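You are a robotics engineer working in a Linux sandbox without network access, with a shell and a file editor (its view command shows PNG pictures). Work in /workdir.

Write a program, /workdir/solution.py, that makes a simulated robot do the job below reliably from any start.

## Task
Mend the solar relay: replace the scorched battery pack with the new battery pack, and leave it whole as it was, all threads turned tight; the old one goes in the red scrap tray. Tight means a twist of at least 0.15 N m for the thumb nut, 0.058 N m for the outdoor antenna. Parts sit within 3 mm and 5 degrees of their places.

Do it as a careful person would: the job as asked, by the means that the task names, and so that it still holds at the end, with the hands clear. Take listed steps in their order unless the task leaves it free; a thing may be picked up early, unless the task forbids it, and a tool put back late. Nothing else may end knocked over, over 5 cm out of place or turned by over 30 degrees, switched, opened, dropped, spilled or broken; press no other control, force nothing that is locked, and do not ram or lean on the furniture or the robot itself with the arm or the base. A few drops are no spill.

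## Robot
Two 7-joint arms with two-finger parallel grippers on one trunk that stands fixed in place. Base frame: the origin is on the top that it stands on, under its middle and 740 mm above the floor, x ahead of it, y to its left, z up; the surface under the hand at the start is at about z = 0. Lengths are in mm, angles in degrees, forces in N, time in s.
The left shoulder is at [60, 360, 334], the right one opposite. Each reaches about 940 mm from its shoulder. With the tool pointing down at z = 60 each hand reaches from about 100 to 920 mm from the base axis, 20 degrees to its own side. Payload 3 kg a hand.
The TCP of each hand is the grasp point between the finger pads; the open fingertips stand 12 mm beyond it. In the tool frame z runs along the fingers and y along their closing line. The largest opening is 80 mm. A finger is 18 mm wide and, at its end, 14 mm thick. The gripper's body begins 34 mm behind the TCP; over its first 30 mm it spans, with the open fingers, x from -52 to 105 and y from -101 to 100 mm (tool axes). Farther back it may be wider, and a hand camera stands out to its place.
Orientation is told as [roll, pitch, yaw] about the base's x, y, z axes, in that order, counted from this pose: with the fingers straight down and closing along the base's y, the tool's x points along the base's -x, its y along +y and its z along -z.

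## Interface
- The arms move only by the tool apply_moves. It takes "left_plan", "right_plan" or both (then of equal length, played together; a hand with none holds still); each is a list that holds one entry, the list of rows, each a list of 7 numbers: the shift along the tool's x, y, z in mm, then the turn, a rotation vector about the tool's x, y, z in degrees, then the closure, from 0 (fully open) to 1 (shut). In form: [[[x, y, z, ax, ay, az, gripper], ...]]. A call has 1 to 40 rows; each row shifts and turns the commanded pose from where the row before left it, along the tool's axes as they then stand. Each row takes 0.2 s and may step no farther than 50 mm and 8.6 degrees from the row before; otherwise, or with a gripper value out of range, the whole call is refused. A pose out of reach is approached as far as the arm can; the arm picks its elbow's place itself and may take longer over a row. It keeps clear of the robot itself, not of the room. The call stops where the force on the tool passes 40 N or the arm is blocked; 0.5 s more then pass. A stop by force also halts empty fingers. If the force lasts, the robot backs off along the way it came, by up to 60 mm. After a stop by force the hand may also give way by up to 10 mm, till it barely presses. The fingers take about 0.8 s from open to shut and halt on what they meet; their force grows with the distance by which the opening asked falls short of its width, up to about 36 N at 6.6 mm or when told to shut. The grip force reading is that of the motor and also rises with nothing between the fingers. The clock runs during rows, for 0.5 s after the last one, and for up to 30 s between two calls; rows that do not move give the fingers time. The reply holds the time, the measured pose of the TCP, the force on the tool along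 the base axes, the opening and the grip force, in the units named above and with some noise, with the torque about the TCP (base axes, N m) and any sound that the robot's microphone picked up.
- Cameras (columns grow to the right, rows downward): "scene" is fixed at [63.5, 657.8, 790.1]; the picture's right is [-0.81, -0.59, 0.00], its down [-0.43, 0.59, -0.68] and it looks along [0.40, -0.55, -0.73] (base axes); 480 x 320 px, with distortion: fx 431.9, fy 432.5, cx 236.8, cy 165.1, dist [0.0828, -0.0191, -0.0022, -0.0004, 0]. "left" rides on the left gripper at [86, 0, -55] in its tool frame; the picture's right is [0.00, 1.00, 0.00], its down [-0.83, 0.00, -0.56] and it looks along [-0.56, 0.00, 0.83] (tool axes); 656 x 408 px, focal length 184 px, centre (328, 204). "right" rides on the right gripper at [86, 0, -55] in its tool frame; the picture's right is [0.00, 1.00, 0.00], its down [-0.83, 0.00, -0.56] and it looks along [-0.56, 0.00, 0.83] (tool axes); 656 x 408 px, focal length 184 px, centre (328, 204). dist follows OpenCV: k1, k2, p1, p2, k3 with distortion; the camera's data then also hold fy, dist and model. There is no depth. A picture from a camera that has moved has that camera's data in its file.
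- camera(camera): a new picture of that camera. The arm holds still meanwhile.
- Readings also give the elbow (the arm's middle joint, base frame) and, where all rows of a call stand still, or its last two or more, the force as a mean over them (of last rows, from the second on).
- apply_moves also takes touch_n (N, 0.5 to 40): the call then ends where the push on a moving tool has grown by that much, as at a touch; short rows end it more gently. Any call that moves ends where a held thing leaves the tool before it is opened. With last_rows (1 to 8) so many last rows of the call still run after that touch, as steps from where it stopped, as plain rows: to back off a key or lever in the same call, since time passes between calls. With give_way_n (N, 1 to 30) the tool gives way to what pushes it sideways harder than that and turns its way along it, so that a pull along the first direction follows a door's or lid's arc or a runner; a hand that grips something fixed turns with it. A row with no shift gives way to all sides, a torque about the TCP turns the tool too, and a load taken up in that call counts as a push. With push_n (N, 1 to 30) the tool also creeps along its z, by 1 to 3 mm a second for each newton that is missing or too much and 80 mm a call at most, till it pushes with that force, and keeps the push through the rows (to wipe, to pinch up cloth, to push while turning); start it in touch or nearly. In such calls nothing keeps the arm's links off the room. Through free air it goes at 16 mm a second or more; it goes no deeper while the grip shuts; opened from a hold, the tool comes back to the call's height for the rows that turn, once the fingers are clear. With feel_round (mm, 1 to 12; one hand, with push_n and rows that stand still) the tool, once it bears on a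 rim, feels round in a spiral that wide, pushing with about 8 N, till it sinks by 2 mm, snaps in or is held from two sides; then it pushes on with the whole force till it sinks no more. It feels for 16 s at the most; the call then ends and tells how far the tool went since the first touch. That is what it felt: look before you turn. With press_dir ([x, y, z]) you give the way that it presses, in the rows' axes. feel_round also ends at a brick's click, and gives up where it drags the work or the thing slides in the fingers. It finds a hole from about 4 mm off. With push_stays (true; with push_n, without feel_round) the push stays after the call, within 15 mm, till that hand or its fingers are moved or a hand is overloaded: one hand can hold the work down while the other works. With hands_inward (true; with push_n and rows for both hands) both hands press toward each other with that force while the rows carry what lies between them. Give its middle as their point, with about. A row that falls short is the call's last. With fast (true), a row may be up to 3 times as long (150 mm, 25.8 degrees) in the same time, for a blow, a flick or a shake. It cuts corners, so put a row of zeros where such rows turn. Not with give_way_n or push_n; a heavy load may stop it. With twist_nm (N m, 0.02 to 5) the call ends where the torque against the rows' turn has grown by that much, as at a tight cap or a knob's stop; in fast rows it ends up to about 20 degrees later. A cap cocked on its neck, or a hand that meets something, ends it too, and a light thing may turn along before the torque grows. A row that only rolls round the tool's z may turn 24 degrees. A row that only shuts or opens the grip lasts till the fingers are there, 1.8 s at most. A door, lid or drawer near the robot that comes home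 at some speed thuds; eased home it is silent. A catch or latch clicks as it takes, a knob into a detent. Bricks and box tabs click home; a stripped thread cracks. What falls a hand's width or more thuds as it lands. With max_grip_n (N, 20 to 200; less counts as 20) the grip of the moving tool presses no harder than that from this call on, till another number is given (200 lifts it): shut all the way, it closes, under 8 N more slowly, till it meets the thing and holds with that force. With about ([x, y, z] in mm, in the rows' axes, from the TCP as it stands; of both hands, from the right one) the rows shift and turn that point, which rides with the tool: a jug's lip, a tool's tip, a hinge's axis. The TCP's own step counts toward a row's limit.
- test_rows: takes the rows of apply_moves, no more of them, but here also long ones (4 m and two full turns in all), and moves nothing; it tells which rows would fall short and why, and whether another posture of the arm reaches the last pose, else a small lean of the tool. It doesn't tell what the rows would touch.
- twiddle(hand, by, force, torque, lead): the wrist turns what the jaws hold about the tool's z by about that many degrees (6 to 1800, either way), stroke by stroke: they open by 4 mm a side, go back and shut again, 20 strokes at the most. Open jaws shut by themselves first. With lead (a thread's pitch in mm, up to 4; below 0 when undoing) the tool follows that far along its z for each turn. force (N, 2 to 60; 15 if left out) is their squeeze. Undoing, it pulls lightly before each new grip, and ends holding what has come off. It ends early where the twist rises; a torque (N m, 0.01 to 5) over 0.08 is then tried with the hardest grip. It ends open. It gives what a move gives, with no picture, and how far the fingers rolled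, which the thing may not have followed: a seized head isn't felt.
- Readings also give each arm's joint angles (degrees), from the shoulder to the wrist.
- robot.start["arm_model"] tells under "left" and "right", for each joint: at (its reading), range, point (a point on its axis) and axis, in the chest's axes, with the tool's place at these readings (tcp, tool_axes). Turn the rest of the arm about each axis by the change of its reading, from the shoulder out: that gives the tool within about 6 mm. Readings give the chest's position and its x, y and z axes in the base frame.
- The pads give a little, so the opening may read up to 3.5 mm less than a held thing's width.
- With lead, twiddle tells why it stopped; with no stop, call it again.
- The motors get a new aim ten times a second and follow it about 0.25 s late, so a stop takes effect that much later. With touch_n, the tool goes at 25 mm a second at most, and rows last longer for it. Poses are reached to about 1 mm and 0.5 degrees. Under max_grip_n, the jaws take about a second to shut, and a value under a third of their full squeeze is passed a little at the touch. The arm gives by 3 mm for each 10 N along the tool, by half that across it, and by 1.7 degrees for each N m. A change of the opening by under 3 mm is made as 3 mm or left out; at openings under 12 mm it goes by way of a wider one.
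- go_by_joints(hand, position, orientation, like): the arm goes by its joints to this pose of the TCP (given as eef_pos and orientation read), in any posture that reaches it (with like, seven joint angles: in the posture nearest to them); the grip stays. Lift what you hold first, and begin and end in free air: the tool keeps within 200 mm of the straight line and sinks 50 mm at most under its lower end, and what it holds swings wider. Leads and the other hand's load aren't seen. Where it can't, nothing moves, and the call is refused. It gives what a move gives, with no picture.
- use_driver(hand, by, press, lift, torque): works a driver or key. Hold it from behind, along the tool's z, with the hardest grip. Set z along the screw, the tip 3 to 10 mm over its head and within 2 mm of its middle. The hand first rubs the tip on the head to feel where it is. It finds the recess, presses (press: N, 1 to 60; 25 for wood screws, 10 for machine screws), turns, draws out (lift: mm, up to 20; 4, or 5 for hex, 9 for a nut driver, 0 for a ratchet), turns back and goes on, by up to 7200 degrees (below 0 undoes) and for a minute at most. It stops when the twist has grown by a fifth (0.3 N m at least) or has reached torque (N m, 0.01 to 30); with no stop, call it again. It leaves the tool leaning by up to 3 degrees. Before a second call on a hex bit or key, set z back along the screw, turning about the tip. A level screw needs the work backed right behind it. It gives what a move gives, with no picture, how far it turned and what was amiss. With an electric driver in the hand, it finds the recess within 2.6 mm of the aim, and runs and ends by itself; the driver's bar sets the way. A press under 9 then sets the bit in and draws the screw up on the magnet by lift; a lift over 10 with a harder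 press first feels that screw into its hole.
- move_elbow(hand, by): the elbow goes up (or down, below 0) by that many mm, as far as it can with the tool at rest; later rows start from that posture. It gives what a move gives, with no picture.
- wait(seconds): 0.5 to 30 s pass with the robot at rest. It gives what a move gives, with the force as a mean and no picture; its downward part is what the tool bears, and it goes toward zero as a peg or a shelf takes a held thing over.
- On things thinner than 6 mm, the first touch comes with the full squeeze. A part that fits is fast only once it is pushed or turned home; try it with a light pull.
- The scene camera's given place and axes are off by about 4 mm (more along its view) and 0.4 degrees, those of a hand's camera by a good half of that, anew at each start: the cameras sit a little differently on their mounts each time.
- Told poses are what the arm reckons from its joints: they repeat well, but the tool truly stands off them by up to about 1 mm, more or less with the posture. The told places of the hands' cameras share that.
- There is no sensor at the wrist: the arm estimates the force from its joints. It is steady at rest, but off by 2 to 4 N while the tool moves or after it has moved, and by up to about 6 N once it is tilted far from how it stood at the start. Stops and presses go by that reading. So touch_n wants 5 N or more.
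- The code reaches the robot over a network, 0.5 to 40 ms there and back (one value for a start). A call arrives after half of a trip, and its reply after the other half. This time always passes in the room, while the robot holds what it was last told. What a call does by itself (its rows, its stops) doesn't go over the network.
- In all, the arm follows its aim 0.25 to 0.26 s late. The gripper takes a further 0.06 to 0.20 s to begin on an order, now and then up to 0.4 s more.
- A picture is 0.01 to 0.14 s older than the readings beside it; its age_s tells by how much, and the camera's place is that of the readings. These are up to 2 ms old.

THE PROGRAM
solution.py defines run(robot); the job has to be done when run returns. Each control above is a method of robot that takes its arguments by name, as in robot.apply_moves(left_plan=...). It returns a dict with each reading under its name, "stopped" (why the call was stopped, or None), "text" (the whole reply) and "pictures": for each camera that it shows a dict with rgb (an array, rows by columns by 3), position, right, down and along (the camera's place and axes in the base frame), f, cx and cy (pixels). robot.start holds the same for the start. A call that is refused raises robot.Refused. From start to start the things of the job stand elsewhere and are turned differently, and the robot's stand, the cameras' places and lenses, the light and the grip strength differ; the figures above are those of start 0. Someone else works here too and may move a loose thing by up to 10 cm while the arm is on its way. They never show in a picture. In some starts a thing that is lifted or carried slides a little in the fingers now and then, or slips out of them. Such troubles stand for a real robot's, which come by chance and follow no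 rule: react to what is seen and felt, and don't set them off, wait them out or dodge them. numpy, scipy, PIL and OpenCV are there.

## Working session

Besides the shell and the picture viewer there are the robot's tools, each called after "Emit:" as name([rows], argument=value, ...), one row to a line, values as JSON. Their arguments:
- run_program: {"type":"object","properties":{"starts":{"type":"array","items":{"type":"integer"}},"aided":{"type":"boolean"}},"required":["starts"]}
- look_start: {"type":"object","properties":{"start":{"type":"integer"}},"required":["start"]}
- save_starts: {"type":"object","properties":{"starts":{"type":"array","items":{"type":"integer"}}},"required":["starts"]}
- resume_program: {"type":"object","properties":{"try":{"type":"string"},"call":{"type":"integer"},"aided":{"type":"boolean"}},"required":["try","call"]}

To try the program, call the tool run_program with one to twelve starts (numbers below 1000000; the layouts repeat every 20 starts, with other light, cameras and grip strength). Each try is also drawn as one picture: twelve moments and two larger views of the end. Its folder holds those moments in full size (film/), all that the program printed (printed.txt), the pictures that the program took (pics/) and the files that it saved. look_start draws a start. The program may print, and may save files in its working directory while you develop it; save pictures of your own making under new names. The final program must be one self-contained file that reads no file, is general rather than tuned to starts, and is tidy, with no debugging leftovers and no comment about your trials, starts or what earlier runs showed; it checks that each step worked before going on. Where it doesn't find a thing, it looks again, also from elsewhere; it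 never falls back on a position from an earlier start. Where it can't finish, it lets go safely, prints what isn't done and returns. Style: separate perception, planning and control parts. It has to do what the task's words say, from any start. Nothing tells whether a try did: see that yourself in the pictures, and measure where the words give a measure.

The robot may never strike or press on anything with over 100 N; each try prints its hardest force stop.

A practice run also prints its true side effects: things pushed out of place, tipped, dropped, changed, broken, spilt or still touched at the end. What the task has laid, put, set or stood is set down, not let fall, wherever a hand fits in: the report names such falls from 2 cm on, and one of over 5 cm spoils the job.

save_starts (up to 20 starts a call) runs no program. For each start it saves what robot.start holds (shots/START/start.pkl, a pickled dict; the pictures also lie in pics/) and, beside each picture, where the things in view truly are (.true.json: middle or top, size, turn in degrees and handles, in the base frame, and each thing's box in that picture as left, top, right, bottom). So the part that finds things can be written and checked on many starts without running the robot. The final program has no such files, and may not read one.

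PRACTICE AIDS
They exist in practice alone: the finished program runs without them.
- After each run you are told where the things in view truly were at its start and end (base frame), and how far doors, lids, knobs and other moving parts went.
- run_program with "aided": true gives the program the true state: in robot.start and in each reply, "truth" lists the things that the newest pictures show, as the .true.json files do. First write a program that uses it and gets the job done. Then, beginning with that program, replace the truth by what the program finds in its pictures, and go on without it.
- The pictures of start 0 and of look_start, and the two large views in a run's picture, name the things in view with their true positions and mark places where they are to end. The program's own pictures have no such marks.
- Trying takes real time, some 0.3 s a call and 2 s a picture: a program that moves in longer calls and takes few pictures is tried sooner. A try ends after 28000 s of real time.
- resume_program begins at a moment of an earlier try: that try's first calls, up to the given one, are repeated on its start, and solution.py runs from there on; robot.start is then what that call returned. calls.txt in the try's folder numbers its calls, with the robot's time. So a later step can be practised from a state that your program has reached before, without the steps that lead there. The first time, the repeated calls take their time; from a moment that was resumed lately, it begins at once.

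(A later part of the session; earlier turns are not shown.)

```bash
cd /workdir && ls && wc -l src/*.py && cat src/00_head.py src/17_parts.py src/40_control.py
```

```text
__pycache__
build.sh
dev
pics
runs
shots
solution.py
src
start0
   37 src/00_head.py
  157 src/10_geometry.py
   39 src/15_models.py
   69 src/17_parts.py
  254 src/20_vision.py
  130 src/22_search.py
   70 src/24_table.py
  194 src/26_scene.py
  343 src/30_planning.py
  169 src/40_control.py
  477 src/50_job.py
 1939 total
"""Mend the solar relay: open it, swap the battery pack and close it again.

The program has five parts:
  geometry    rigid poses and solid models of the things on the table
  perception  finds those models in the pictures of the hand cameras
  planning    chooses arms, grips, carrying heights and places to lay parts
  control     turns goals into rows for one arm
  job         the steps of the repair, each checked before the next
Lengths are in mm, angles in degrees, forces in N.
"""
import contextlib
import functools
import itertools
import math

import cv2
import numpy as np
from scipy.spatial import ConvexHull
from scipy.spatial.transform import Rotation


class Trouble(Exception):
    """A step has failed."""


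class Retry(Trouble):
    """Something is not as it was thought to be; the move has to be planned anew."""


class Blocked(Trouble):
    """The arm was stopped on a way that should have been free."""


class Lost(Trouble):
    """The hand no longer holds what it should."""


DOWN = np.diag([-1.0, 1.0, -1.0])
LYING, OVER = (0, 90, 0), (0, 180, 0)


class Grip:
    """The tool's pose in a part's frame, with the jaws' opening on the way there and their reading on the part.

    proper: the part can be fitted with it. cost: how much less it is liked than the usual grip.
    """

    def __init__(self, pose, opening, width, proper=False, cost=0.0):
        self.pose, self.opening, self.width, self.proper, self.cost = pose, opening, width, proper, cost


class Part(Thing):
    """A part of the relay.

    slot: its place in the relay. height, opening, width, yaws: of its usual grip from above.
    ways: the turns, other than upright, in which it can lie; those that are soonest set right come first.
    holds: where else it can be pinched, as a point, the yaw of the closing line and the width.
    turns, torque: of its thread, if it has one, and the twist at which that is tight (N m).
    where: "relay" (fitted), "studs" (loose in its slot), "table" (upright), "astray", "tray", "hand" or None.
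    """

    def __init__(self, name, model, slot, height, opening, width, yaws=ALL_ROUND, ways=(), holds=(),
                 turns=0, torque=0.0):
        super().__init__(name, model, Pose())
        self.slot, self.where = Pose.flat(*slot), "relay"
        self.height, self.opening, self.width, self.yaws = height, opening, width, yaws
        self.ways, self.holds = [turn(way) for way in ((0, 0, 0), *ways)], holds
        self.turns, self.torque = turns, torque

    def upright_grips(self, proper=True):
        shifts = (0, 20, -20) if self.model in (OLD_PACK, NEW_PACK) else (0,)
        return [Grip(Pose.flat(shift, 0, self.height, yaw) @ Pose(DOWN), opening, self.width, proper and not shift,
                     5 * abs(shift) + 8 * (self.opening - opening))
                for yaw in (self.yaws if self.model.period else [0]) for shift in shifts
                for opening in (self.opening, self.width + 6)]

    def leaning_grips(self):
        """Grips from all sides of each hold, the deep ones best."""
        for point, yaw, width in self.holds:
            for side in (0, 180) if self.model.period else (0,):
                for lean in range(0, 360, 6):
                    for back in (0, 4, 8, 12):
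                        pose = Pose.flat(*point, yaw + side) @ Pose(DOWN @ turn([0, lean, 0])) @ Pose(t=(0, 0, -back))
                        yield Grip(pose, min(80, width + 11), width, cost=200 + 6 * back)


def relay_parts():
    """The parts in the order in which they come off, and the new pack last."""
    pack = dict(yaws=(0, 180), ways=[(90, 0, 0), (-90, 0, 0), LYING, (0, -90, 0), OVER],
                holds=[((0, 0, 10), 0, 37.4), ((0, 0, 10), 90, 67.6)])
    return [
        Part("antenna", ANTENNA, (*POST, 67), 71, 22, 9.6, ways=[(0, 92, 0)], holds=[((0, 0, 68), 0, 9.6)],
             turns=3, torque=0.058),
        *[Part("thumb nut", NUT, (*stud, 67), 14.5, 32, 24.4, ways=[LYING, OVER], holds=[((0, 0, 10.4), 0, 24.4)],
               turns=6, torque=0.15) for stud in STUDS],
        Part("cover", COVER, (0, 0, 10), 71, 32, 13.9, (90, 270), holds=[((0, 0, 70), 90, 13.9)]),
        Part("board", BOARD, (0, 0, 48), 15.3, 42, 22.9, (0, 180), [OVER],
             [((x, 0, 3), 0, 43.5) for x in (0, 35, -35)] + [((0, 0, 8), 0, 22.9), ((0, 0, 8), 90, 30)]),
        *[Part("sleeve", SLEEVE, (*stud, 34), 14.5, 28, 15.1, (0, 180), [LYING], [((0, 0, 8), 0, 15.1)])
          for stud in STUDS],
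        Part("clamp", CLAMP, (0, 0, 30), 17.3, 28, 13.0, (0, 180), [(105, 0, 0), (-105, 0, 0), OVER],
             [((x, 0, 3), 0, 19.6) for x in (0, 35, -35)] + [((0, 0, 10), 0, 13.0), ((0, 0, 12), 90, 38.8)]),
        Part("old pack", OLD_PACK, (0, 0, 10), 23.4, 54, 37.4, **pack),
        Part("new pack", NEW_PACK, (0, 0, 10), 23.4, 54, 37.4, **pack)]


# =============================================================================
# Control
# =============================================================================


class Arm:
    """One arm. It keeps the commanded pose, to which the rows are relative."""

    def __init__(self, robot, side):
        self.robot, self.side, self.reply = robot, side, robot.start
        self.reach, self.mount = Reach(side), Mount()
        self.opening, self.heard = self.width, ""
        self._take_measured(self.reach.yaw_at(self.read("eef_pos"), self.read("joint angles")[6]))

    def read(self, name):
        return self.reply[f"{self.side}_{name}"]

    @property
    def measured(self):
        R = Rotation.from_euler("xyz", self.read("orientation"), degrees=True).as_matrix()
        return Pose(R @ DOWN, self.read("eef_pos"))

    @property
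    def width(self):
        return self.read("grip_width")

    @property
    def twist(self):
        return self.read("wrist_torque")[2]

    def look(self):
        picture = self.robot.camera(camera=self.side)["pictures"][self.side]
        return View(picture, self.mount, self.measured.t, self.width)

    def _take_measured(self, near_yaw):
        self.commanded = self.measured
        self.stance = stance_of(self.commanded, near_yaw)

    def _rows(self, stances):
        """Rows that lead through the stances, and the pose that they end at."""
        rows, pose = [], self.commanded
        for stance in stances:
            step = pose.inverse() @ tool_pose(stance)
            shift, spin = np.round(step.t, 1), np.round(Rotation.from_matrix(step.R).as_rotvec(degrees=True), 2)
            if abs(spin[2]) > 8.5 and np.linalg.norm(shift[:2]) < 0.5:
                shift[:2] = spin[:2] = 0
            pose = pose @ Pose(turn(spin), shift)
            rows.append([*map(float, shift), *map(float, spin), float(np.clip(1 - self.opening / 80, 0, 1))])
        return rows, pose

    def can_follow(self, stances):
        rows, _ = self._rows(stances[::-math.ceil(len(stances) / 40)][::-1])
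        try:
            return "fall short" not in self.robot.test_rows(**{f"{self.side}_plan": [rows]})["text"]
        except self.robot.Refused:
            return False

    def _resume(self, stances):
        """After a stop, take up the commanded pose where the arm has got to."""
        if "row's line" in (self.reply["stopped"] or ""):
            way = unit(stances[-1][:3] - stances[0][:3])
            self.stance = np.r_[stances[0][:3] + way * ((self.measured.t - stances[0][:3]) @ way), stances[-1][3:]]
            self.commanded = tool_pose(self.stance)
        else:
            wound = self.reach.yaw_at(self.measured.t, self.read("joint angles")[6])
            self._take_measured(np.clip(wound, *sorted((stances[0][3], stances[-1][3]))))

    def play(self, stances, **guards):
        """Pass through the stances, one row each. True if a stop ended the move early."""
        for first in range(0, len(stances), 40):
            part = [self.stance, *stances[first:first + 40]]
            rows, self.commanded = self._rows(part[1:])
            self.stance = np.array(part[-1], float)
            self.reply = self.robot.apply_moves(**{f"{self.side}_plan": [rows]}, **guards)
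            self.heard += self.reply["text"].partition("heard:")[2]
            if self.reply["stopped"] or "out of reach" in self.reply["text"]:
                self._resume(part)
                if "left the tool" in self.reply["text"]:
                    raise Lost("a part has slipped out")
                return True
        return False

    def raise_elbow(self):
        """Turning the wrist lets the elbow wander sideways, toward the other arm; bring it back up."""
        way, elbow = unit(self.stance[:2] - self.reach.shoulder), self.read("elbow")[:2] - self.reach.shoulder
        if abs(way[0] * elbow[1] - way[1] * elbow[0]) > 110:
            self.reply = self.robot.move_elbow(hand=self.side, by=200)

    @property
    def swivel(self):
        """How far the upper arm is turned about its length; it drifts while the upper arm stands upright."""
        return abs(self.read("joint angles")[2])

    def unswivel(self):
        """Go by the joints to the same pose with the upper arm turned back."""
        joints = self.read("joint angles")
        like = [-self.reach.sign * float(self.reach.bearing(self.stance)), 0, 0, joints[3], 0, joints[5],
                float(self.reach.wrist(self.stance))]
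        with contextlib.suppress(self.robot.Refused):
            self.reply = self.robot.go_by_joints(hand=self.side, position=self.read("eef_pos"),
                                                 orientation=self.read("orientation"), like=like)
            self._take_measured(self.stance[3])

    def travel(self, stances):
        """Follow a way through free air and come to rest at its end."""
        if self.play([*stances, stances[-1]]) or np.linalg.norm(self.measured.t - stances[-1][:3]) > 6:
            self.reach.refused.append(stances[-1])
            raise Blocked("the arm was stopped on its way")

    def move(self, goal, step=40.0):
        self.travel(between(self.stance, goal, step))

    def rise(self, z, step=20.0):
        if z > self.stance[2]:
            self.move(changed(self.stance, z=z), step)

    def feel_down(self, legs, force):
        """Go down by legs of (height, step) till the push grows by `force`. True on a touch."""
        stances = [self.stance]
        for z, step in legs:
            if z < stances[-1][2]:
                stances += between(stances[-1], changed(self.stance, z=z), step)
        return self.play(stances[1:], touch_n=force)

    def feel_round(self, force):
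        """Bearing on a rim, feel round for the way in and push on with `force`."""
        self.play([self.stance] * 2, push_n=force, feel_round=3)
        self._take_measured(self.stance[3])

    def grip(self, opening):
        self.opening = opening
        self.play([self.stance])

    def roll(self, angle, pitch=0.0, step=23.0, **guards):
        """Turn about the tool's axis, clockwise from above, sinking by `pitch` a turn. True if stopped."""
        goal = changed(self.stance, z=self.stance[2] - pitch * angle / 360, yaw=self.stance[3] - angle)
        return self.play(list(np.linspace(self.stance, goal, math.ceil(abs(angle) / step) + 1)[1:]), **guards)

    def turn_about(self, axis, angle):
        """Screw the tool clockwise about an upright axis that need not be its own."""
        start, first = self.stance, Pose.flat(*axis[:2]).inverse() @ tool_pose(self.stance)
        self.play([stance_of(Pose.flat(*axis[:2], -PITCH * a / 360, -a) @ first, start[3] - a)
                   for a in np.linspace(0, angle, math.ceil(abs(angle) / 8) + 1)[1:]])

    def wind(self, angle, sweep, opening, **guards):
        """Turn a threaded part by regripped strokes between two yaws. Returns the angle that a stop left undone."""
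        first, last = sweep[::-1] if angle > 0 else sweep
        while abs(angle) > 1:
            if abs(last - self.stance[3]) < min(abs(angle), 40):
                self.grip(opening)
                self.roll(self.stance[3] - first)
            if self.opening:
                self.grip(0)
            yaw = self.stance[3]
            stopped = self.roll(math.copysign(min(abs(angle), abs(last - yaw)), angle), PITCH, **guards)
            angle -= yaw - self.stance[3]
            if stopped:
                return angle
        return 0

    def twiddle(self, angle, torque):
        """Screw on gently. Returns the angle after which the twist rose to the torque, or None; the jaws end open."""
        self.reply = self.robot.twiddle(hand=self.side, by=angle, force=15, torque=torque, lead=PITCH)
        self._take_measured(self.stance[3])
        self.opening = self.width
        log("   keys", [k for k in self.reply if "_" not in k])  # DEV
        return float(self.reply["fingers rolled"]) if "rose to the torque" in self.reply["text"] else None
```

```bash
cd /workdir && cat src/50_job.py
```

```text
# =============================================================================
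# Job
# =============================================================================

LOOKOUTS = [[(400, -120, 340, -55), (400, 0, 340, 0), (400, 150, 340, 80), (330, 0, 340, 190)],
            [(460, 200, 330, 140), (300, 180, 330, 30), (330, -60, 330, -40), (480, -200, 330, 110)]]
SEARCH_PLACES = [(380, 0), (330, 280), (330, -280), (560, 250), (560, -250)]


class Job:
    def __init__(self, robot):
        self.arms = [Arm(robot, "left"), Arm(robot, "right")]
        self.arm = self.main = self.helper = None
        self.scene = Scene()
        self.load = self.grip = None

    # ----- getting about -----

    def go(self, goal, clearance=0.0, then=None):
        """Travel to a stance, or as far above it as the things below demand, if the arm can go on to `then`."""
        if self.arm.swivel > 90 and not self.load:
            self.straighten()
        if not self.try_ways(goal, clearance, then):
            log("   way refused")  # DEV
            self.straighten()
            if not self.try_ways(goal, clearance, then):
                self.arm.reach.refused.append(goal if then is None else then)
                raise Retry("the arm finds no way")

    def try_ways(self, goal, clearance=0.0, then=None):
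        arm, heights = self.arm, self.scene.heights(self.load)
        points = hand_points(round(max(arm.width, arm.opening)), 0)
        floor = max(130, min(arm.stance[2], goal[2]))
        if self.load:
            points = np.vstack([points, self.grip.pose.inverse() @ self.load.model.corners,
                                self.grip.pose.inverse() @ footprint(self.load.model)])
            floor = 28 - (points @ tool_pose(goal).R[2]).min()
        goal = changed(goal, z=goal[2] + max(0, clearance - slack(heights, goal, points)))
        arm.raise_elbow()
        for way in routes(arm.reach, arm.stance, goal, heights, points, floor):
            if arm.can_follow(way + ([] if then is None else between(goal, then, 25))):
                arm.travel(way)
                return True
        return False

    def straighten(self):
        """Bring the arm into its usual posture, in the middle of its reach."""
        arm = self.arm
        place = arm.reach.place_at(500, np.clip(arm.reach.bearing(arm.stance), *sorted(arm.reach.open_side)))
        if self.try_ways(upright(*place, 200, arm.reach.yaw_at(place, -45)), 70) and arm.swivel > 45:
            arm.unswivel()

    def use(self, arm):
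        """Let this arm work and the other rest."""
        if arm is not self.arm:
            self.go(self.arm.reach.rest)
            self.arm.raise_elbow()
            self.arm = arm
        if not arm.mount.known:
            self.calibrate()

    # ----- looking -----

    def look(self):
        if self.load:
            self.load.pose = self.arm.measured @ self.grip.pose.inverse()
        view = self.arm.look()
        snapshot(self, view)  # DEV
        return view

    def look_round(self, place, heights, wrists=(-165, -45, 75)):
        """Pictures of a place from several sides, as far as the arm can take them."""
        reach, views = self.arm.reach, []
        place = reach.nearest(place)
        wrists = sorted(wrists, reverse=bool(reach.wrist(self.arm.stance) > -45))
        for wrist, z in zip(wrists, itertools.cycle(heights)):
            with contextlib.suppress(Retry):
                self.go(upright(*place, z, reach.yaw_at(place, wrist)), 25)
                views.append(self.look())
        return views or [self.look()]

    def survey(self):
        left, self.arm = self.arms
        for arm in self.arms:
            arm.rise(360, 40)
        left.move(left.reach.rest)
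        views = []
        for lookouts in LOOKOUTS:
            for lookout in lookouts:
                self.arm.move(upright(*lookout))
                views.append(self.look())
            if self.scene.survey(views):
                return
        raise Trouble("relay, new pack, tray and leaflet were not all found")

    def calibrate(self):
        """Look at the relay from all sides to learn how the camera sits."""
        for _ in range(3):
            views = self.look_round(self.scene.base.centre, (300, 205), (-180, -90, 0, 90))
            if self.scene.calibrate(views):
                return
            self.arm.mount.error = Pose()
            self.scene.follow(self.scene.base, views, 200)
        raise Trouble("the relay does not look as it should")

    def find(self, thing, near):
        """Look for a thing from several sides, first round a place and then all over the table."""
        scene = self.scene
        for place in [near, *SEARCH_PLACES]:
            views = self.look_round(place, (210,))
            scene.review(views, thing)
            if thing not in scene.parts or thing.where == "relay":
                if scene.follow(thing, views, 260):
                    return
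            elif scene.locate(thing, views, place, 260):
                if scene.locate(thing, self.look_round(thing.centre, (thing.centre[2] + 90,)), thing.centre, 40):
                    return
                thing.where = None
        raise Trouble(f"the {thing.name} is not to be found")

    def see(self, thing, view):
        """Update a thing from a picture; if it has gone from its place, find it and plan anew."""
        before = thing.pose
        if not self.scene.follow(thing, [view]):
            self.find(thing, thing.centre)
            raise Retry()
        moved = before.inverse() @ thing.pose
        if np.linalg.norm(moved.t) > 12 or abs(moved.yaw) > 12:
            raise Retry()

    # ----- taking -----

    def pick(self, part, stance, grip):
        arm, in_slot = self.arm, part.where in ("relay", "studs")
        if in_slot and part.turns:
            stance = changed(stance, yaw=self.sweep(part, stance)[0])
        on_part = part.pose.inverse() @ tool_pose(stance)
        arm.opening = grip.opening
        self.go(backed(stance, 45), 15, stance)
        self.see(part, self.look())
        stance = stance_of(part.pose @ on_part, stance[3])
        ready = backed(stance, 45)
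        arm.move(ready)
        before = part.pose
        if arm.play(between(ready, stance, 5), touch_n=7) and np.linalg.norm(arm.measured.t - stance[:3]) > 2.5:
            log("   pick blocked", arm.measured.t - stance[:3])  # DEV
            arm.reach.refused.append(stance)
        elif part.where == "astray" or (self.scene.follow(part, [self.look()], 0)
                                        and np.linalg.norm(part.pose.t - before.t) < 2.5):
            arm.grip(0)
            if abs(arm.width - grip.width) < 2.5:
                return self.take_up(part, grip)
            log("   pick missed", arm.width)  # DEV
            arm.grip(grip.opening)
        arm.move(ready, 15)
        if part.where == "astray":
            self.find(part, part.centre)
        raise Retry()

    def take_up(self, part, grip):
        """Free a gripped part from where it is."""
        arm, where = self.arm, part.where
        if where in ("relay", "studs") and part.turns:
            self.unscrew(part, part.turns if where == "relay" else 0)
        self.load, self.grip, part.where = part, grip, "hand"
        if where in ("relay", "studs"):
            arm.rise(STUD_TOP + part.height + 12, 12)
        elif where == "astray":
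            arm.rise(arm.stance[2] + 25, 8)

    def sweep(self, part, stance):
        """The widest span of yaws through which the hand can turn at a stance."""
        reach, planner = self.arm.reach, self.planner(part, "table")
        spans = [[]]
        for yaw in sorted(reach.yaw_at(stance, np.linspace(reach.WRIST[0] + 3, reach.WRIST[1] - 3, 30))):
            if planner.stance(reach, tool_pose(changed(stance, yaw=yaw)), planner.round_relay, part.opening) is None:
                spans.append([])
            else:
                spans[-1].append(yaw)
        span = max(spans, key=len)
        if len(span) < 5:
            raise Trouble(f"there is no room to turn the {part.name}")
        return span[0], span[-1]

    def unscrew(self, part, turns):
        """Turn the gripped part off its thread, and see that the relay stays behind when it is raised."""
        arm, scene, where = self.arm, self.scene, part.where
        sweep = self.sweep(part, arm.stance)
        yaw = scene.base.pose.yaw
        arm.roll(-25, PITCH, 5)
        if scene.follow(scene.base, [self.look()], 0) and abs(wrap(scene.base.pose.yaw - yaw)) > 15:
            raise Trouble(f"the relay turns along with the {part.name}")
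        for angle in [370 * turns + 130] + [360] * (2 + part.turns - turns):
            arm.wind(-angle, sweep, part.opening)
            low = arm.stance
            arm.rise(low[2] + 6, 2)
            part.where = None
            flat = scene.relay_is_flat(self.look())
            part.where = where
            if flat:
                return
            arm.move(low, 2)
        raise Trouble(f"the {part.name} does not come off")

    # ----- putting -----

    def aim(self, part, host, place, yaw):
        """Look how the part is held and where its host is; returns the stance for the part's place on the host."""
        view = self.look()
        if abs(self.arm.width - self.grip.width) > 4:
            raise Lost()
        self.scene.follow_held(part, view)
        grip = self.grip
        self.grip = Grip(part.pose.inverse() @ view.hand.pose, grip.opening, grip.width, grip.proper)
        log("   in hand", self.grip.pose.inverse().t, stance_of(self.grip.pose, 0)[3:])  # DEV
        if host:
            self.see(host, view)
        return stance_of((host.pose @ place if host else place) @ self.grip.pose, yaw)

    def let_go(self, part, pose, where):
        part.pose, part.where, self.load = pose, where, None
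        self.arm.grip(min(80, self.grip.width + 8))

    def lay(self, part, where, stance, target):
        """Set the held part down on the table or in the tray."""
        arm, scene = self.arm, self.scene
        host = scene.tray if where == "tray" else None
        place = host.pose.inverse() @ target if host else target
        self.go(stance, 55 if host else 25, stance)
        top = arm.stance[2]
        for _ in range(2):
            stance = self.aim(part, host, place, stance[3])
            arm.move(changed(stance, z=top))
            touched = arm.feel_down([(stance[2] + 6, 5), (stance[2] - 10, 1.5)], 5)
            log("   touch", touched, arm.measured.t[2] - stance[2])  # DEV
            if touched and arm.measured.t[2] < stance[2] + 4.5:
                break
            arm.rise(top)
        else:
            arm.reach.refused.append(stance)
            scene.review(self.look_round(target.t, (210,)), part)
            raise Retry()
        pose = settled(part, tool_pose(stance) @ self.grip.pose.inverse(), TRAY_FLOOR if host else 0)
        self.let_go(part, pose, where if host or pose.tilt < 1 else "astray")
        arm.move(backed(arm.stance, 45), 20)
        self.see(part, self.look())
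        scene.settle(part, part.pose)

    def fit(self, part, stance, target):
        """Put the held part into its slot in the relay."""
        arm, scene = self.arm, self.scene
        place = scene.base.pose.inverse() @ target
        over = STUD_TOP + 12 - part.slot.t[2]
        self.go(changed(stance, z=stance[2] + over), 0, stance)
        arm.heard = ""
        for aside in (0, 0, 1.5, -1.5, 3, -3):
            stance = self.aim(part, scene.base, place, stance[3])
            stance[:2] += aside * tool_pose(stance).R[:2, 0]
            arm.move(changed(stance, z=stance[2] + over - 6))
            seat = stance[2] + part.turns * PITCH
            entry = stance[2] + (10 if part.model is COVER else over - 12)
            legs = [(entry + 4, 5), (max(entry - 4, seat + 5), 2), (seat + 5, 5), (seat - 6, 1.5)]
            touched = arm.feel_down(legs, 5 if part.turns else 6)
            log("   touch", touched, arm.measured.t[2] - seat, arm.measured.t - stance[:3])  # DEV
            if touched and arm.measured.t[2] > seat + 2.2 and (aside or part is scene.new_pack):
                arm.feel_round(8)
                arm.feel_down([(seat - 6, 1.5)], 5) if arm.measured.t[2] > seat + 2.2 else None
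                log("   felt", arm.measured.t[2] - seat, arm.measured.t - stance[:3])  # DEV
            if touched and arm.measured.t[2] < seat + 2.2:
                break
            arm.rise(stance[2] + over, 8)
        else:
            self.grip.proper = False
            raise Retry()
        if part is scene.new_pack and not self.snap_in():
            arm.rise(stance[2] + over, 8)
            raise Retry()
        if part.turns:
            self.screw_on(part)
        self.let_go(part, scene.base.pose @ part.slot, "relay")
        arm.rise(max(STUD_TOP, part.pose.t[2] + part.model.height) + 25, 12)
        self.check_seat(part)

    def snap_in(self):
        """Press the held pack down. True if it is heard to snap home."""
        arm = self.arm
        for force in (22, 9):
            if "snap" not in arm.heard:
                arm.feel_down([(arm.stance[2] - 14, 1)], force)
        log("   snap", arm.heard)  # DEV
        arm.move(changed(arm.stance, z=arm.measured.t[2]), 2)
        return "snap" in arm.heard

    def check_seat(self, part):
        scene = self.scene
        for views in (lambda: [self.look()], lambda: self.look_round(part.centre, (part.centre[2] + 110,))):
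            views = views()
            if scene.follow(scene.base, views) and scene.is_seated(part, views):
                return
        log("NOT SEATED", part.name)  # DEV
        part.where = None
        self.find(part, part.centre)
        raise Retry()

    def centre_on(self, part, turns_left):
        """With open jaws, look where the relay has drifted and get over the part again. Returns the drift in yaw."""
        arm, scene = self.arm, self.scene
        yaw = scene.base.pose.yaw
        arm.grip(part.opening)
        scene.follow(scene.base, [self.look()], 0)
        arm.move(upright(*scene.base.pose @ part.slot @ (0, 0, turns_left * PITCH + part.height), arm.stance[3]), 3)
        return abs(wrap(scene.base.pose.yaw - yaw))

    def screw_on(self, part):
        """Run the part down its thread by long strokes, and tighten it by feel."""
        arm, scene = self.arm, self.scene
        arm.turn_about((scene.base.pose @ part.slot).t, 80)
        self.let_go(part, scene.base.pose @ part.slot, None)
        left = 360 * (part.turns - 0.6) - 80
        while self.centre_on(part, 0.6 + left / 360) < 8 and left > 1:
            left = arm.wind(left, self.sweep(part, arm.stance), part.opening, twist_nm=0.24)
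        self.tighten(part)

    def tighten(self, part):
        """Turn the part till the twist rises, then a little further, till the twist that it takes is proved."""
        arm = self.arm
        for attempt in range(5):
            arm.roll(arm.stance[3] - np.mean(self.sweep(part, arm.stance)))
            rolled = arm.twiddle(700, round(1.1 * part.torque + 0.03, 2))
            if rolled is not None:
                arm.grip(0)
                arm.roll(3 + 33 * part.torque, step=2)
                arm.grip(0)
                held = arm.twist
                arm.grip(part.opening)
                log("   twist", part.name, rolled, held, held - arm.twist)  # DEV
                if held - arm.twist > part.torque + 0.05 or (attempt and rolled < 25):
                    return
            self.centre_on(part, 0)
        raise Trouble(f"the {part.name} does not get tight")

    # ----- the repair -----

    def planner(self, part, goal):
        return Planner(self.scene, part, goal, self.main.reach, self.helper.reach)

    def choose_arms(self):
        def drawback(arm):
            reach, scene = arm.reach, self.scene
            relay, *others = [reach.distance(thing.centre) for thing in (scene.base, scene.new_pack, scene.tray)]
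            return (max(0, 400 - relay, relay - 680) / 10 + abs(relay - 520) / 500
                    + sum(not reach.NEAR + 15 < distance < reach.FAR - 15 for distance in others))

        self.main, self.helper = sorted(self.arms, key=drawback)

    def make_room(self, part):
        """Move the nearest laid part that can be moved away from one that cannot be gripped."""
        near = [other for other in self.scene.parts if other is not part and other.where in ("table", "astray")]
        for other in sorted(near, key=lambda other: np.linalg.norm(other.centre - part.centre) - other.model.radius):
            if np.linalg.norm(other.centre - part.centre) < 170 and self.planner(other, "table").pick(self.arm.stance):
                return self.bring(other, "table", 6)
        raise Trouble(f"there is no way to grip the {part.name}")

    def advance(self, part, goal):
        """Take the part up or put it down. True once it has been put at its goal."""
        planner = self.planner(part, goal)
        if not self.load:
            choice = planner.pick(self.arm.stance)
            if choice is None:
                self.make_room(part)
                return False
            reach, stance, grip = choice
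            log("  plan pick", part.where, reach is self.main.reach, stance, grip.cost, grip.width)  # DEV
            self.use(self.main if reach is self.main.reach else self.helper)
            self.pick(part, stance, grip)
            return False
        reach = self.arm.reach
        wrist = -45 + 60 * reach.sign if goal == "relay" and part.turns else reach.wrist(self.arm.stance)
        choice = planner.put(reach, self.grip, wrist)
        if choice is None:
            raise Trouble(f"there is no place for the {part.name}")
        where, stance, target = choice
        log("  plan put", where, stance, target.tilt)  # DEV
        if where == "relay":
            self.fit(part, stance, target)
        else:
            self.lay(part, where, stance, target)
        return part.where == goal

    def bring(self, part, goal, moves=24):
        """Get a part to the relay, the tray or a free spot on the table."""
        for arm in self.arms:
            arm.reach.refused = []
        mishap = None
        for _ in range(moves):
            try:
                if mishap:
                    self.recover(part, mishap)
                    mishap = None
                if part.where == goal == "tray" or self.advance(part, goal):
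                    return
            except Retry:
                log("RETRY", part.name)  # DEV
            except (Lost, Blocked) as exception:
                log(type(exception).__name__.upper(), part.name)  # DEV
                mishap = exception
        raise Trouble(f"the {part.name} could not be moved")

    def recover(self, part, mishap):
        """After a part has slipped out or the arm has run into something, see how things lie."""
        arm, near = self.arm, self.arm.stance[:3]
        if isinstance(mishap, Lost):
            if self.load:
                part.pose = arm.measured @ self.grip.pose.inverse()
            self.load = part.where = None
            arm.grip(part.opening)
        arm.rise(min(near[2] + 60, 260))
        if part.where is None:
            self.find(part, near)
        else:
            self.scene.review(self.look_round(near, (210,)), self.load)

    def mend(self):
        scene = self.scene
        self.survey()
        self.choose_arms()
        self.use(self.main)
        in_the_way = scene.parts[:-2]
        for part in in_the_way:
            self.bring(part, "table")
        self.bring(scene.old_pack, "tray")
        for part in [scene.new_pack, *reversed(in_the_way)]:
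            self.bring(part, "relay")
        self.inspect()

    def inspect(self):
        """Look the closed relay over."""
        scene = self.scene
        views = self.look_round(scene.base.centre, (230,))
        if not scene.follow(scene.base, views):
            raise Trouble("the relay does not look as it should")
        for part in scene.parts:
            if (part.turns or part.model is COVER) and not scene.is_seated(part, views):
                raise Trouble(f"the {part.name} is not in its place")

    def withdraw(self):
        """Set down whatever is held, let go and take the hand away."""
        with contextlib.suppress(Trouble):
            if self.load:
                self.bring(self.load, "table", 4)
        with contextlib.suppress(Trouble):
            if self.load:
                self.arm.feel_down([(13, 4)], 6)
        with contextlib.suppress(Trouble):
            if not self.arm.opening:
                self.load = None
                self.arm.grip(min(80, self.arm.width + 8))
                self.arm.move(backed(self.arm.stance, 30), 15)
            if self.scene.leaflet:
                self.go(self.arm.reach.rest)

    def undone(self):
        """What is not where it should end."""
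        return [f"the {part.name} is not in the {goal}" for part in self.scene.parts
                for goal in ["tray" if part is self.scene.old_pack else "relay"] if part.where != goal]


def run(robot):
    job = Job(robot)
    try:
        job.mend()
        print("The relay is mended.")
    except (Trouble, robot.Refused) as trouble:
        print("Not done:", "; ".join([str(trouble), *job.undone()]))
        log("TROUBLE", str(trouble))  # DEV
    with contextlib.suppress(robot.Refused):
        job.withdraw()
```

```bash
cd /workdir && cat src/30_planning.py
```

```text
# =============================================================================
# Planning
# =============================================================================
# A stance is a pose of the tool as (x, y, z, yaw, lean about its x, lean about its y).
# Its yaw is not wrapped: it tells how far the wrist is wound.

WRIST_IN_TOOL = (0, 0, -215)
CEILING = 480


def upright(x, y, z, yaw):
    return np.array([x, y, z, yaw, 0.0, 0.0])


def changed(stance, z=None, yaw=None):
    return np.r_[stance[:2], stance[2] if z is None else z, stance[3] if yaw is None else yaw, stance[4:]]


def backed(stance, distance):
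    """The stance drawn back along the tool's axis."""
    return np.r_[tool_pose(stance) @ (0, 0, -distance), stance[3:]]


def lean_of(tool):
    return 180 - tool.tilt


def tool_pose(stance):
    return Pose(turn([0, 0, stance[3]]) @ DOWN @ turn([stance[4], stance[5], 0]), stance[:3])


def stance_of(pose, near_yaw):
    down = -pose.R[2]
    axis = np.cross(down, (0, 0, 1))
    lean = unit(axis) * math.degrees(math.atan2(np.linalg.norm(axis), down[2]))
    yaw = Pose(pose.R @ turn(lean).T @ DOWN).yaw
    return np.r_[pose.t, near_yaw + wrap(yaw - near_yaw), lean[:2]]


def between(start, goal, step):
    """Stances from start to goal, close enough for one row each."""
    gap = np.asarray(goal) - start
    n = max(1, math.ceil(np.linalg.norm(gap[:3]) / step), math.ceil(np.linalg.norm(gap[3:]) / 8.2))
    return list(np.linspace(start, goal, n + 1)[1:])


class Reach:
    """Where one arm works well with the tool pointing down."""

    NEAR, FAR, CAMERA_NEAR, OTHER_NEAR = 285, 788, 228, 190
    WRIST = (-190, 100)

    def __init__(self, side):
        self.refused = []
        self.sign = 1 if side == "left" else -1
        self.shoulder = np.array([60.0, 360.0 * self.sign])
        self.open_side = (-80 * self.sign, -45 * self.sign)
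        self.rest = upright(280, 670 * self.sign, 380, 50 * self.sign)

    def distance(self, place):
        return np.linalg.norm(np.asarray(place)[..., :2] - self.shoulder, axis=-1)

    def bearing(self, place):
        way = np.asarray(place)[..., :2] - self.shoulder
        return np.degrees(np.arctan2(way[..., 1], way[..., 0]))

    def place_at(self, distance, bearing):
        return self.shoulder + distance * np.array([math.cos(math.radians(bearing)), math.sin(math.radians(bearing))])

    def yaw_at(self, place, wrist):
        return self.bearing(place) + self.sign * wrist

    def wrist(self, stance):
        return self.sign * (stance[3] - self.bearing(stance))

    def stance_for(self, tool):
        """The stance for a pose of the tool, with the wrist wound to lie nearest to the middle of its range."""
        return stance_of(tool, self.yaw_at(tool.t, sum(self.WRIST) / 2))

    def covers(self, place):
        return (self.NEAR < self.distance(place)) & (self.distance(place) < self.FAR)

    def allows(self, stance):
        wrist, camera = tool_pose(stance) @ [WRIST_IN_TOOL, (113, 0, -50)]
        return (self.covers(wrist) and self.distance(camera) >= self.CAMERA_NEAR
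                and self.WRIST[0] <= self.wrist(stance) <= self.WRIST[1])

    def ease(self, stance):
        """By how much the wrist keeps off the limits of its reach and off the other arm's shoulder."""
        wrist = tool_pose(stance) @ WRIST_IN_TOOL
        own, other = self.distance(wrist), self.distance(wrist * (1, -1, 1))
        return min(own - self.NEAR, self.FAR - own, other - self.OTHER_NEAR)

    def has_refused(self, stance):
        """Whether the arm has already failed to get to a stance like this one."""
        return any((np.abs(stance - other) < (20, 20, 60, 35, 15, 15)).all() for other in self.refused)

    def nearest(self, place, margin=90):
        """The place nearest to the given one where the wrist may turn all round."""
        return self.place_at(np.clip(self.distance(place), self.NEAR + margin, self.FAR - margin), self.bearing(place))


def slab(x0, x1, y0, y1, z):
    x, y = np.meshgrid(*[np.linspace(a, b, math.ceil(abs(b - a) / 9) + 1) for a, b in ((x0, x1), (y0, y1))])
    return np.c_[x.ravel(), y.ravel(), np.full(x.size, z)]


@functools.lru_cache(64)
def hand_points(opening, least=None):
    """Points on the underside of gripper, camera and fingers, in the tool frame.

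    least: the narrowest opening that the fingers pass through, if they move.
    """
    slabs = [slab(-26, 26, -101, 101, -34), slab(-33, 33, -101, 101, -48),
             slab(-53, -26, -17, 17, -44), slab(26, 114, -35, 35, -46)]
    inner = (opening if least is None else least) / 2
    for side in (1, -1):
        slabs += [slab(-9, 9, side * inner, side * (opening / 2 + outer), z)
                  for outer, z in ((14, 12), (21, -6), (40, -20))]
    return np.vstack(slabs)


def footprint(model):
    """Points that cover a model's underside."""
    low, high = model.corners.min(0), model.corners.max(0)
    return slab(low[0], high[0], low[1], high[1], low[2])


WRIST_POINTS = np.vstack([ring(50, -80), ring(63, -130), ring(63, -180), ring(110, -230), ring(110, -300)])


def slack(heights, stance, points):
    """By how much points that ride with the tool clear what is under them."""
    if math.hypot(*stance[4:]) > 20:
        points = np.vstack([points, WRIST_POINTS])
    points = tool_pose(stance) @ points
    return float((points[:, 2] - cell_values(heights, points)).min())


def swing(reach, start, goal):
    """Stances a third of a row apart that swing round the shoulder from start to goal."""
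    ends = np.array([[reach.distance(s), reach.bearing(s), *s[2:]] for s in (start, goal)])
    length = math.hypot(ends[1, 0] - ends[0, 0], ends[:, 0].max() * math.radians(ends[1, 1] - ends[0, 1]))
    rows = max(1, math.ceil(length / 34), math.ceil(np.linalg.norm(goal[3:] - start[3:]) / 8.1))
    return [np.r_[reach.place_at(*row[:2]), row[2:]] for row in np.linspace(*ends, 3 * rows + 1)[1:]]


def route(reach, corners, heights, points, floor):
    """Stances past these corners, no higher than the things below demand and no lower than floor."""
    start, goal = corners[0], corners[-1]
    path = [start, *[stance for a, b in zip(corners, corners[1:]) for stance in swing(reach, a, b)]]
    need = np.array([stance[2] - slack(heights, stance, points) + 10 for stance in path])
    need = np.array([need[max(0, i - 4):i + 5].max() for i in range(0, len(need), 3)])
    need = np.minimum(np.maximum.accumulate(need), np.maximum.accumulate(need[::-1])[::-1])
    gone = np.arange(len(need)) * 25
    z = np.max([need, np.full(len(need), floor), start[2] - gone, goal[2] - gone[::-1]], axis=0)
    path = [start, *[changed(stance, z=height) for stance, height in zip(path[::3], z)], goal]
    return [stance for a, b in zip(path, path[1:]) if np.abs(b - a).max() > 0.01 for stance in between(a, b, 45)]


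def routes(reach, start, goal, heights, points, floor):
    """Ways from start to goal, short and low ones first. The wrist turns on the way or at one place."""
    def wound(place, like):
        return np.r_[place[:2], like[2], reach.yaw_at(place, reach.wrist(like)), like[4:]]

    bearing = (reach.bearing(start) + reach.bearing(goal)) / 2
    places = [start, goal, reach.place_at(420, bearing), reach.place_at(600, bearing)]
    plans = [[start, goal], *[[start, wound(place, start), wound(place, goal), goal] for place in places]]
    ways = [route(reach, corners, heights, points, floor) or [goal] for corners in plans]
    costs = [(max(stance[2] for stance in way), len(way)) for way in ways]
    order = sorted(range(len(ways)), key=lambda i: costs[i][0] / 8 + costs[i][1])
    return [ways[i] for i in order if costs[i][0] < CEILING]


def is_inside(points, model, margin):
    return any((points @ solid.normals.T < solid.offsets + margin).all(1).any() for solid in model.solids)


class Planner:
    """Chooses how to grip one part and where to put it next, on its way to "relay", "tray" or "table"."""

    COMFORT = 35

    def __init__(self, scene, part, goal, main, helper):
        self.scene, self.part, self.goal, self.main, self.helper = scene, part, goal, main, helper
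        self.takers = [main, helper] if goal == "tray" else [main]
        self.heights = scene.heights(part)
        self.roomy = grown(self.heights, 12)
        self.round_relay = scene.heights(part, *scene.relay())
        self.usual_grips = [grip for grip in part.upright_grips() if not grip.cost]
        self.spots = functools.cache(lambda: self.free_spots(15) + self.free_spots(50))
        self.goes_direct = functools.cache(lambda reach, grip: bool(self.direct(reach, grip)))

    def stance(self, reach, tool, heights, opening):
        """The stance for a pose of the tool, or None if it is out of reach or not clear."""
        if lean_of(tool) > 56:
            return None
        stance = reach.stance_for(tool)
        clear = reach.allows(stance) and slack(heights, stance, hand_points(opening)) > 1.5
        return stance if clear and not reach.has_refused(stance) else None

    def variants(self, pose, in_slot=False):
        """The poses of a round part that are as good as this one."""
        if self.part.model.period:
            return [pose]
        return [pose @ Pose.flat(0, 0, 0, yaw) for yaw in (self.part.yaws if in_slot else ALL_ROUND)]

    # ----- where to put it -----

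    def free_spots(self, ease):
        """Poses on bare wood, the best first, that leave room for the hand wherever it has yet to work."""
        scene, part = self.scene, self.part
        free = scene.wood & (self.heights == 0)
        room = cv2.distanceTransform(free.astype(np.uint8), cv2.DIST_L2, 5) * CELL
        loose = [other for other in scene.parts if other is not part and other.where in ("table", "astray")]
        keep_off = [(other.centre, other.opening / 2 + 45) for other in loose]
        if part.model.height > 40:
            sooner = [other for other in loose if scene.parts.index(other) > scene.parts.index(part)]
            keep_off += [(scene.base.pose @ (*stud, 0), 140) for stud in STUDS]
            keep_off += [(other.centre, 140) for other in [scene.tray, *sooner]]
        for place, radius in keep_off:
            room[np.linalg.norm(CELLS - place[:2], axis=-1) < radius - ease] = 0
        places = CELLS[::4, ::4][room[::4, ::4] > 15]
        places = places[np.any([reach.covers(places) for reach in self.takers], axis=0)]
        cramped = sum(np.maximum(0, 240 - np.linalg.norm(places - fixture.centre[:2], axis=1)) for fixture in FIXTURES)
        way = np.linalg.norm(places - scene.base.centre[:2], axis=1) + 2 * cramped
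        spots = []
        for yaw in range(0, 360 if part.model.period else 1, 20):
            covered = (Pose.flat(0, 0, 0, yaw) @ footprint(part.model))[:, :2]
            least = cell_values(room, places[:, None] + covered).min(1)
            cost = way + 3 * np.maximum(0, 50 - least)
            cost += 0.7 * abs(wrap(yaw - part.pose.yaw)) * bool(part.model.period)
            spots += [(c, *place, yaw) for c, place in zip(cost[least > 15], places[least > 15])]
        return [Pose.flat(x, y, 0, yaw) for _, x, y, yaw in sorted(spots)]

    def landing(self, grip):
        """The pose nearest to upright in which a grip can set the part down on an empty table, and its cost.

        A squat part may be let go a little tipped: it settles by itself.
        """
        part, points = self.part, hand_points(grip.opening)
        for rank, way in enumerate(part.ways):
            for tip in (0,) if part.model is ANTENNA else (0, 6, -6, 12, -12, 18, -18):
                pose = resting(part.model, way @ turn(tip * grip.pose.R[:, 1]))
                tool = pose @ grip.pose
                if lean_of(tool) < 56 and abs(tool.R[2, 1]) < 0.1 and (tool @ points)[:, 2].min() > 1.5:
                    return pose, 500 * rank + 8 * abs(tip) + lean_of(tool)
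        return None, math.inf

    def direct(self, reach, grip):
        """Pairs of stance and target with which this grip takes the part straight to the relay or the tray."""
        part, scene = self.part, self.scene
        if self.goal == "relay" and reach is self.main and grip.proper:
            options = [(self.stance(reach, target @ grip.pose, self.round_relay, part.opening), target)
                       for target in self.variants(scene.base.pose @ part.slot, True)]
            return [option for option in options if option[0] is not None]
        way = min(part.ways, key=lambda way: lean_of(Pose(way) @ grip.pose))
        if self.goal == "tray" and lean_of(Pose(way) @ grip.pose) < 3:
            options = []
            for lean, x, yaw in itertools.product((0, 14, -14, 24, -24), (0, -20, 20), range(0, 360, 30)):
                lying = resting(part.model, way @ turn(lean * grip.pose.R[:, 1]))
                target = scene.tray.pose @ Pose.flat(x, 0, TRAY_FLOOR, yaw) @ lying
                stance = self.stance(reach, target @ grip.pose, self.heights, grip.width + 8)
                if stance is not None and reach.ease(stance) > 10:
                    cost = (abs(lean) + abs(x) / 5 + abs(wrap(yaw, 180)) / 8 + abs(reach.wrist(stance) + 45) / 30
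                            + max(0, self.COMFORT - reach.ease(stance)))
                    options.append((cost, stance, target))
            return [option[1:] for option in sorted(options, key=lambda option: option[0])[:1]]
        return []

    def leads_on(self, spot):
        """Whether the part, standing upright at a spot, is easily picked up again and taken to its goal."""
        for reach in self.takers:
            for stance, grip in self.picks(reach, spot, self.roomy, self.usual_grips):
                if reach.ease(stance) > self.COMFORT and (self.goal == "table" or self.goes_direct(reach, grip)):
                    return True
        return False

    def aside(self, reach, grip):
        """Pairs of stance and target with which this grip sets the part down at the best spot on the table."""
        lying, _ = self.landing(grip)
        for spot in self.spots() if lying else ():
            if reach.covers(spot.t):
                options = [(self.stance(reach, place @ lying @ grip.pose, self.roomy, grip.opening), place @ lying)
                           for place in self.variants(spot)]
                options = [(stance, target) for stance, target in options
                           if stance is not None and reach.ease(stance) > self.COMFORT]
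                if options and self.leads_on(spot):
                    return options
        return []

    def put(self, reach, grip, wrist):
        """Where the held part goes next, as (where, stance, target) with the wrist near an angle; or None."""
        options = self.direct(reach, grip)
        where, options = (self.goal, options) if options else ("table", self.aside(reach, grip))
        return (where, *min(options, key=lambda option: abs(reach.wrist(option[0]) - wrist))) if options else None

    # ----- how to take it -----

    def picks(self, reach, pose, heights, grips, in_slot=False):
        """Pairs of stance and grip that are feasible on the part at a pose."""
        for variant in self.variants(pose, in_slot):
            for grip in grips:
                stance = self.stance(reach, variant @ grip.pose, heights, grip.opening)
                if stance is not None:
                    yield stance, grip

    def safe_leaning_grips(self):
        """The leaning grips in which the hand touches the part with its pads only."""
        model = self.part.model
        return [grip for grip in self.part.leaning_grips()
                if (grip.pose.inverse() @ model.corners)[:, 2].min() > -30
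                and not is_inside(grip.pose @ hand_points(grip.width + 5), model, 1)]

    def pick(self, start):
        """The best (reach, stance, grip) from which the part can be put somewhere useful, or None."""
        part, in_slot = self.part, self.part.where in ("relay", "studs")
        if in_slot:
            return self.best_pick([self.main], self.round_relay, self.usual_grips, start, in_slot)
        reaches = [self.main, self.helper]
        return (self.best_pick(reaches, self.heights, part.upright_grips(part.where == "table"), start)
                or self.best_pick(reaches, self.heights, self.safe_leaning_grips(), start))

    def best_pick(self, reaches, heights, grips, start, in_slot=False):
        landing_cost = functools.cache(lambda grip: self.landing(grip)[1])
        options = []
        for reach in reaches:
            for stance, grip in self.picks(reach, self.part.pose, heights, grips, in_slot):
                wrist = reach.wrist(stance)
                cost = (grip.cost + 2 * abs(stance[4]) + abs(stance[5]) + 120 * (reach is self.helper)
                        + 0.5 * abs(wrist + 45) + 0.15 * abs(wrist - reach.wrist(start))
                        + (0 if self.goes_direct(reach, grip) else 400 + landing_cost(grip))
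                        + 30 * max(0, self.COMFORT - 10 - reach.ease(stance)))
                options.append((cost, reach, stance, grip))
        tried = set()
        for cost, reach, stance, grip in sorted(options, key=lambda option: option[0]):
            if cost < math.inf and (reach, grip) not in tried and len(tried) < 12:
                tried.add((reach, grip))
                if self.goes_direct(reach, grip) or self.aside(reach, grip):
                    return reach, stance, grip
        return None
```

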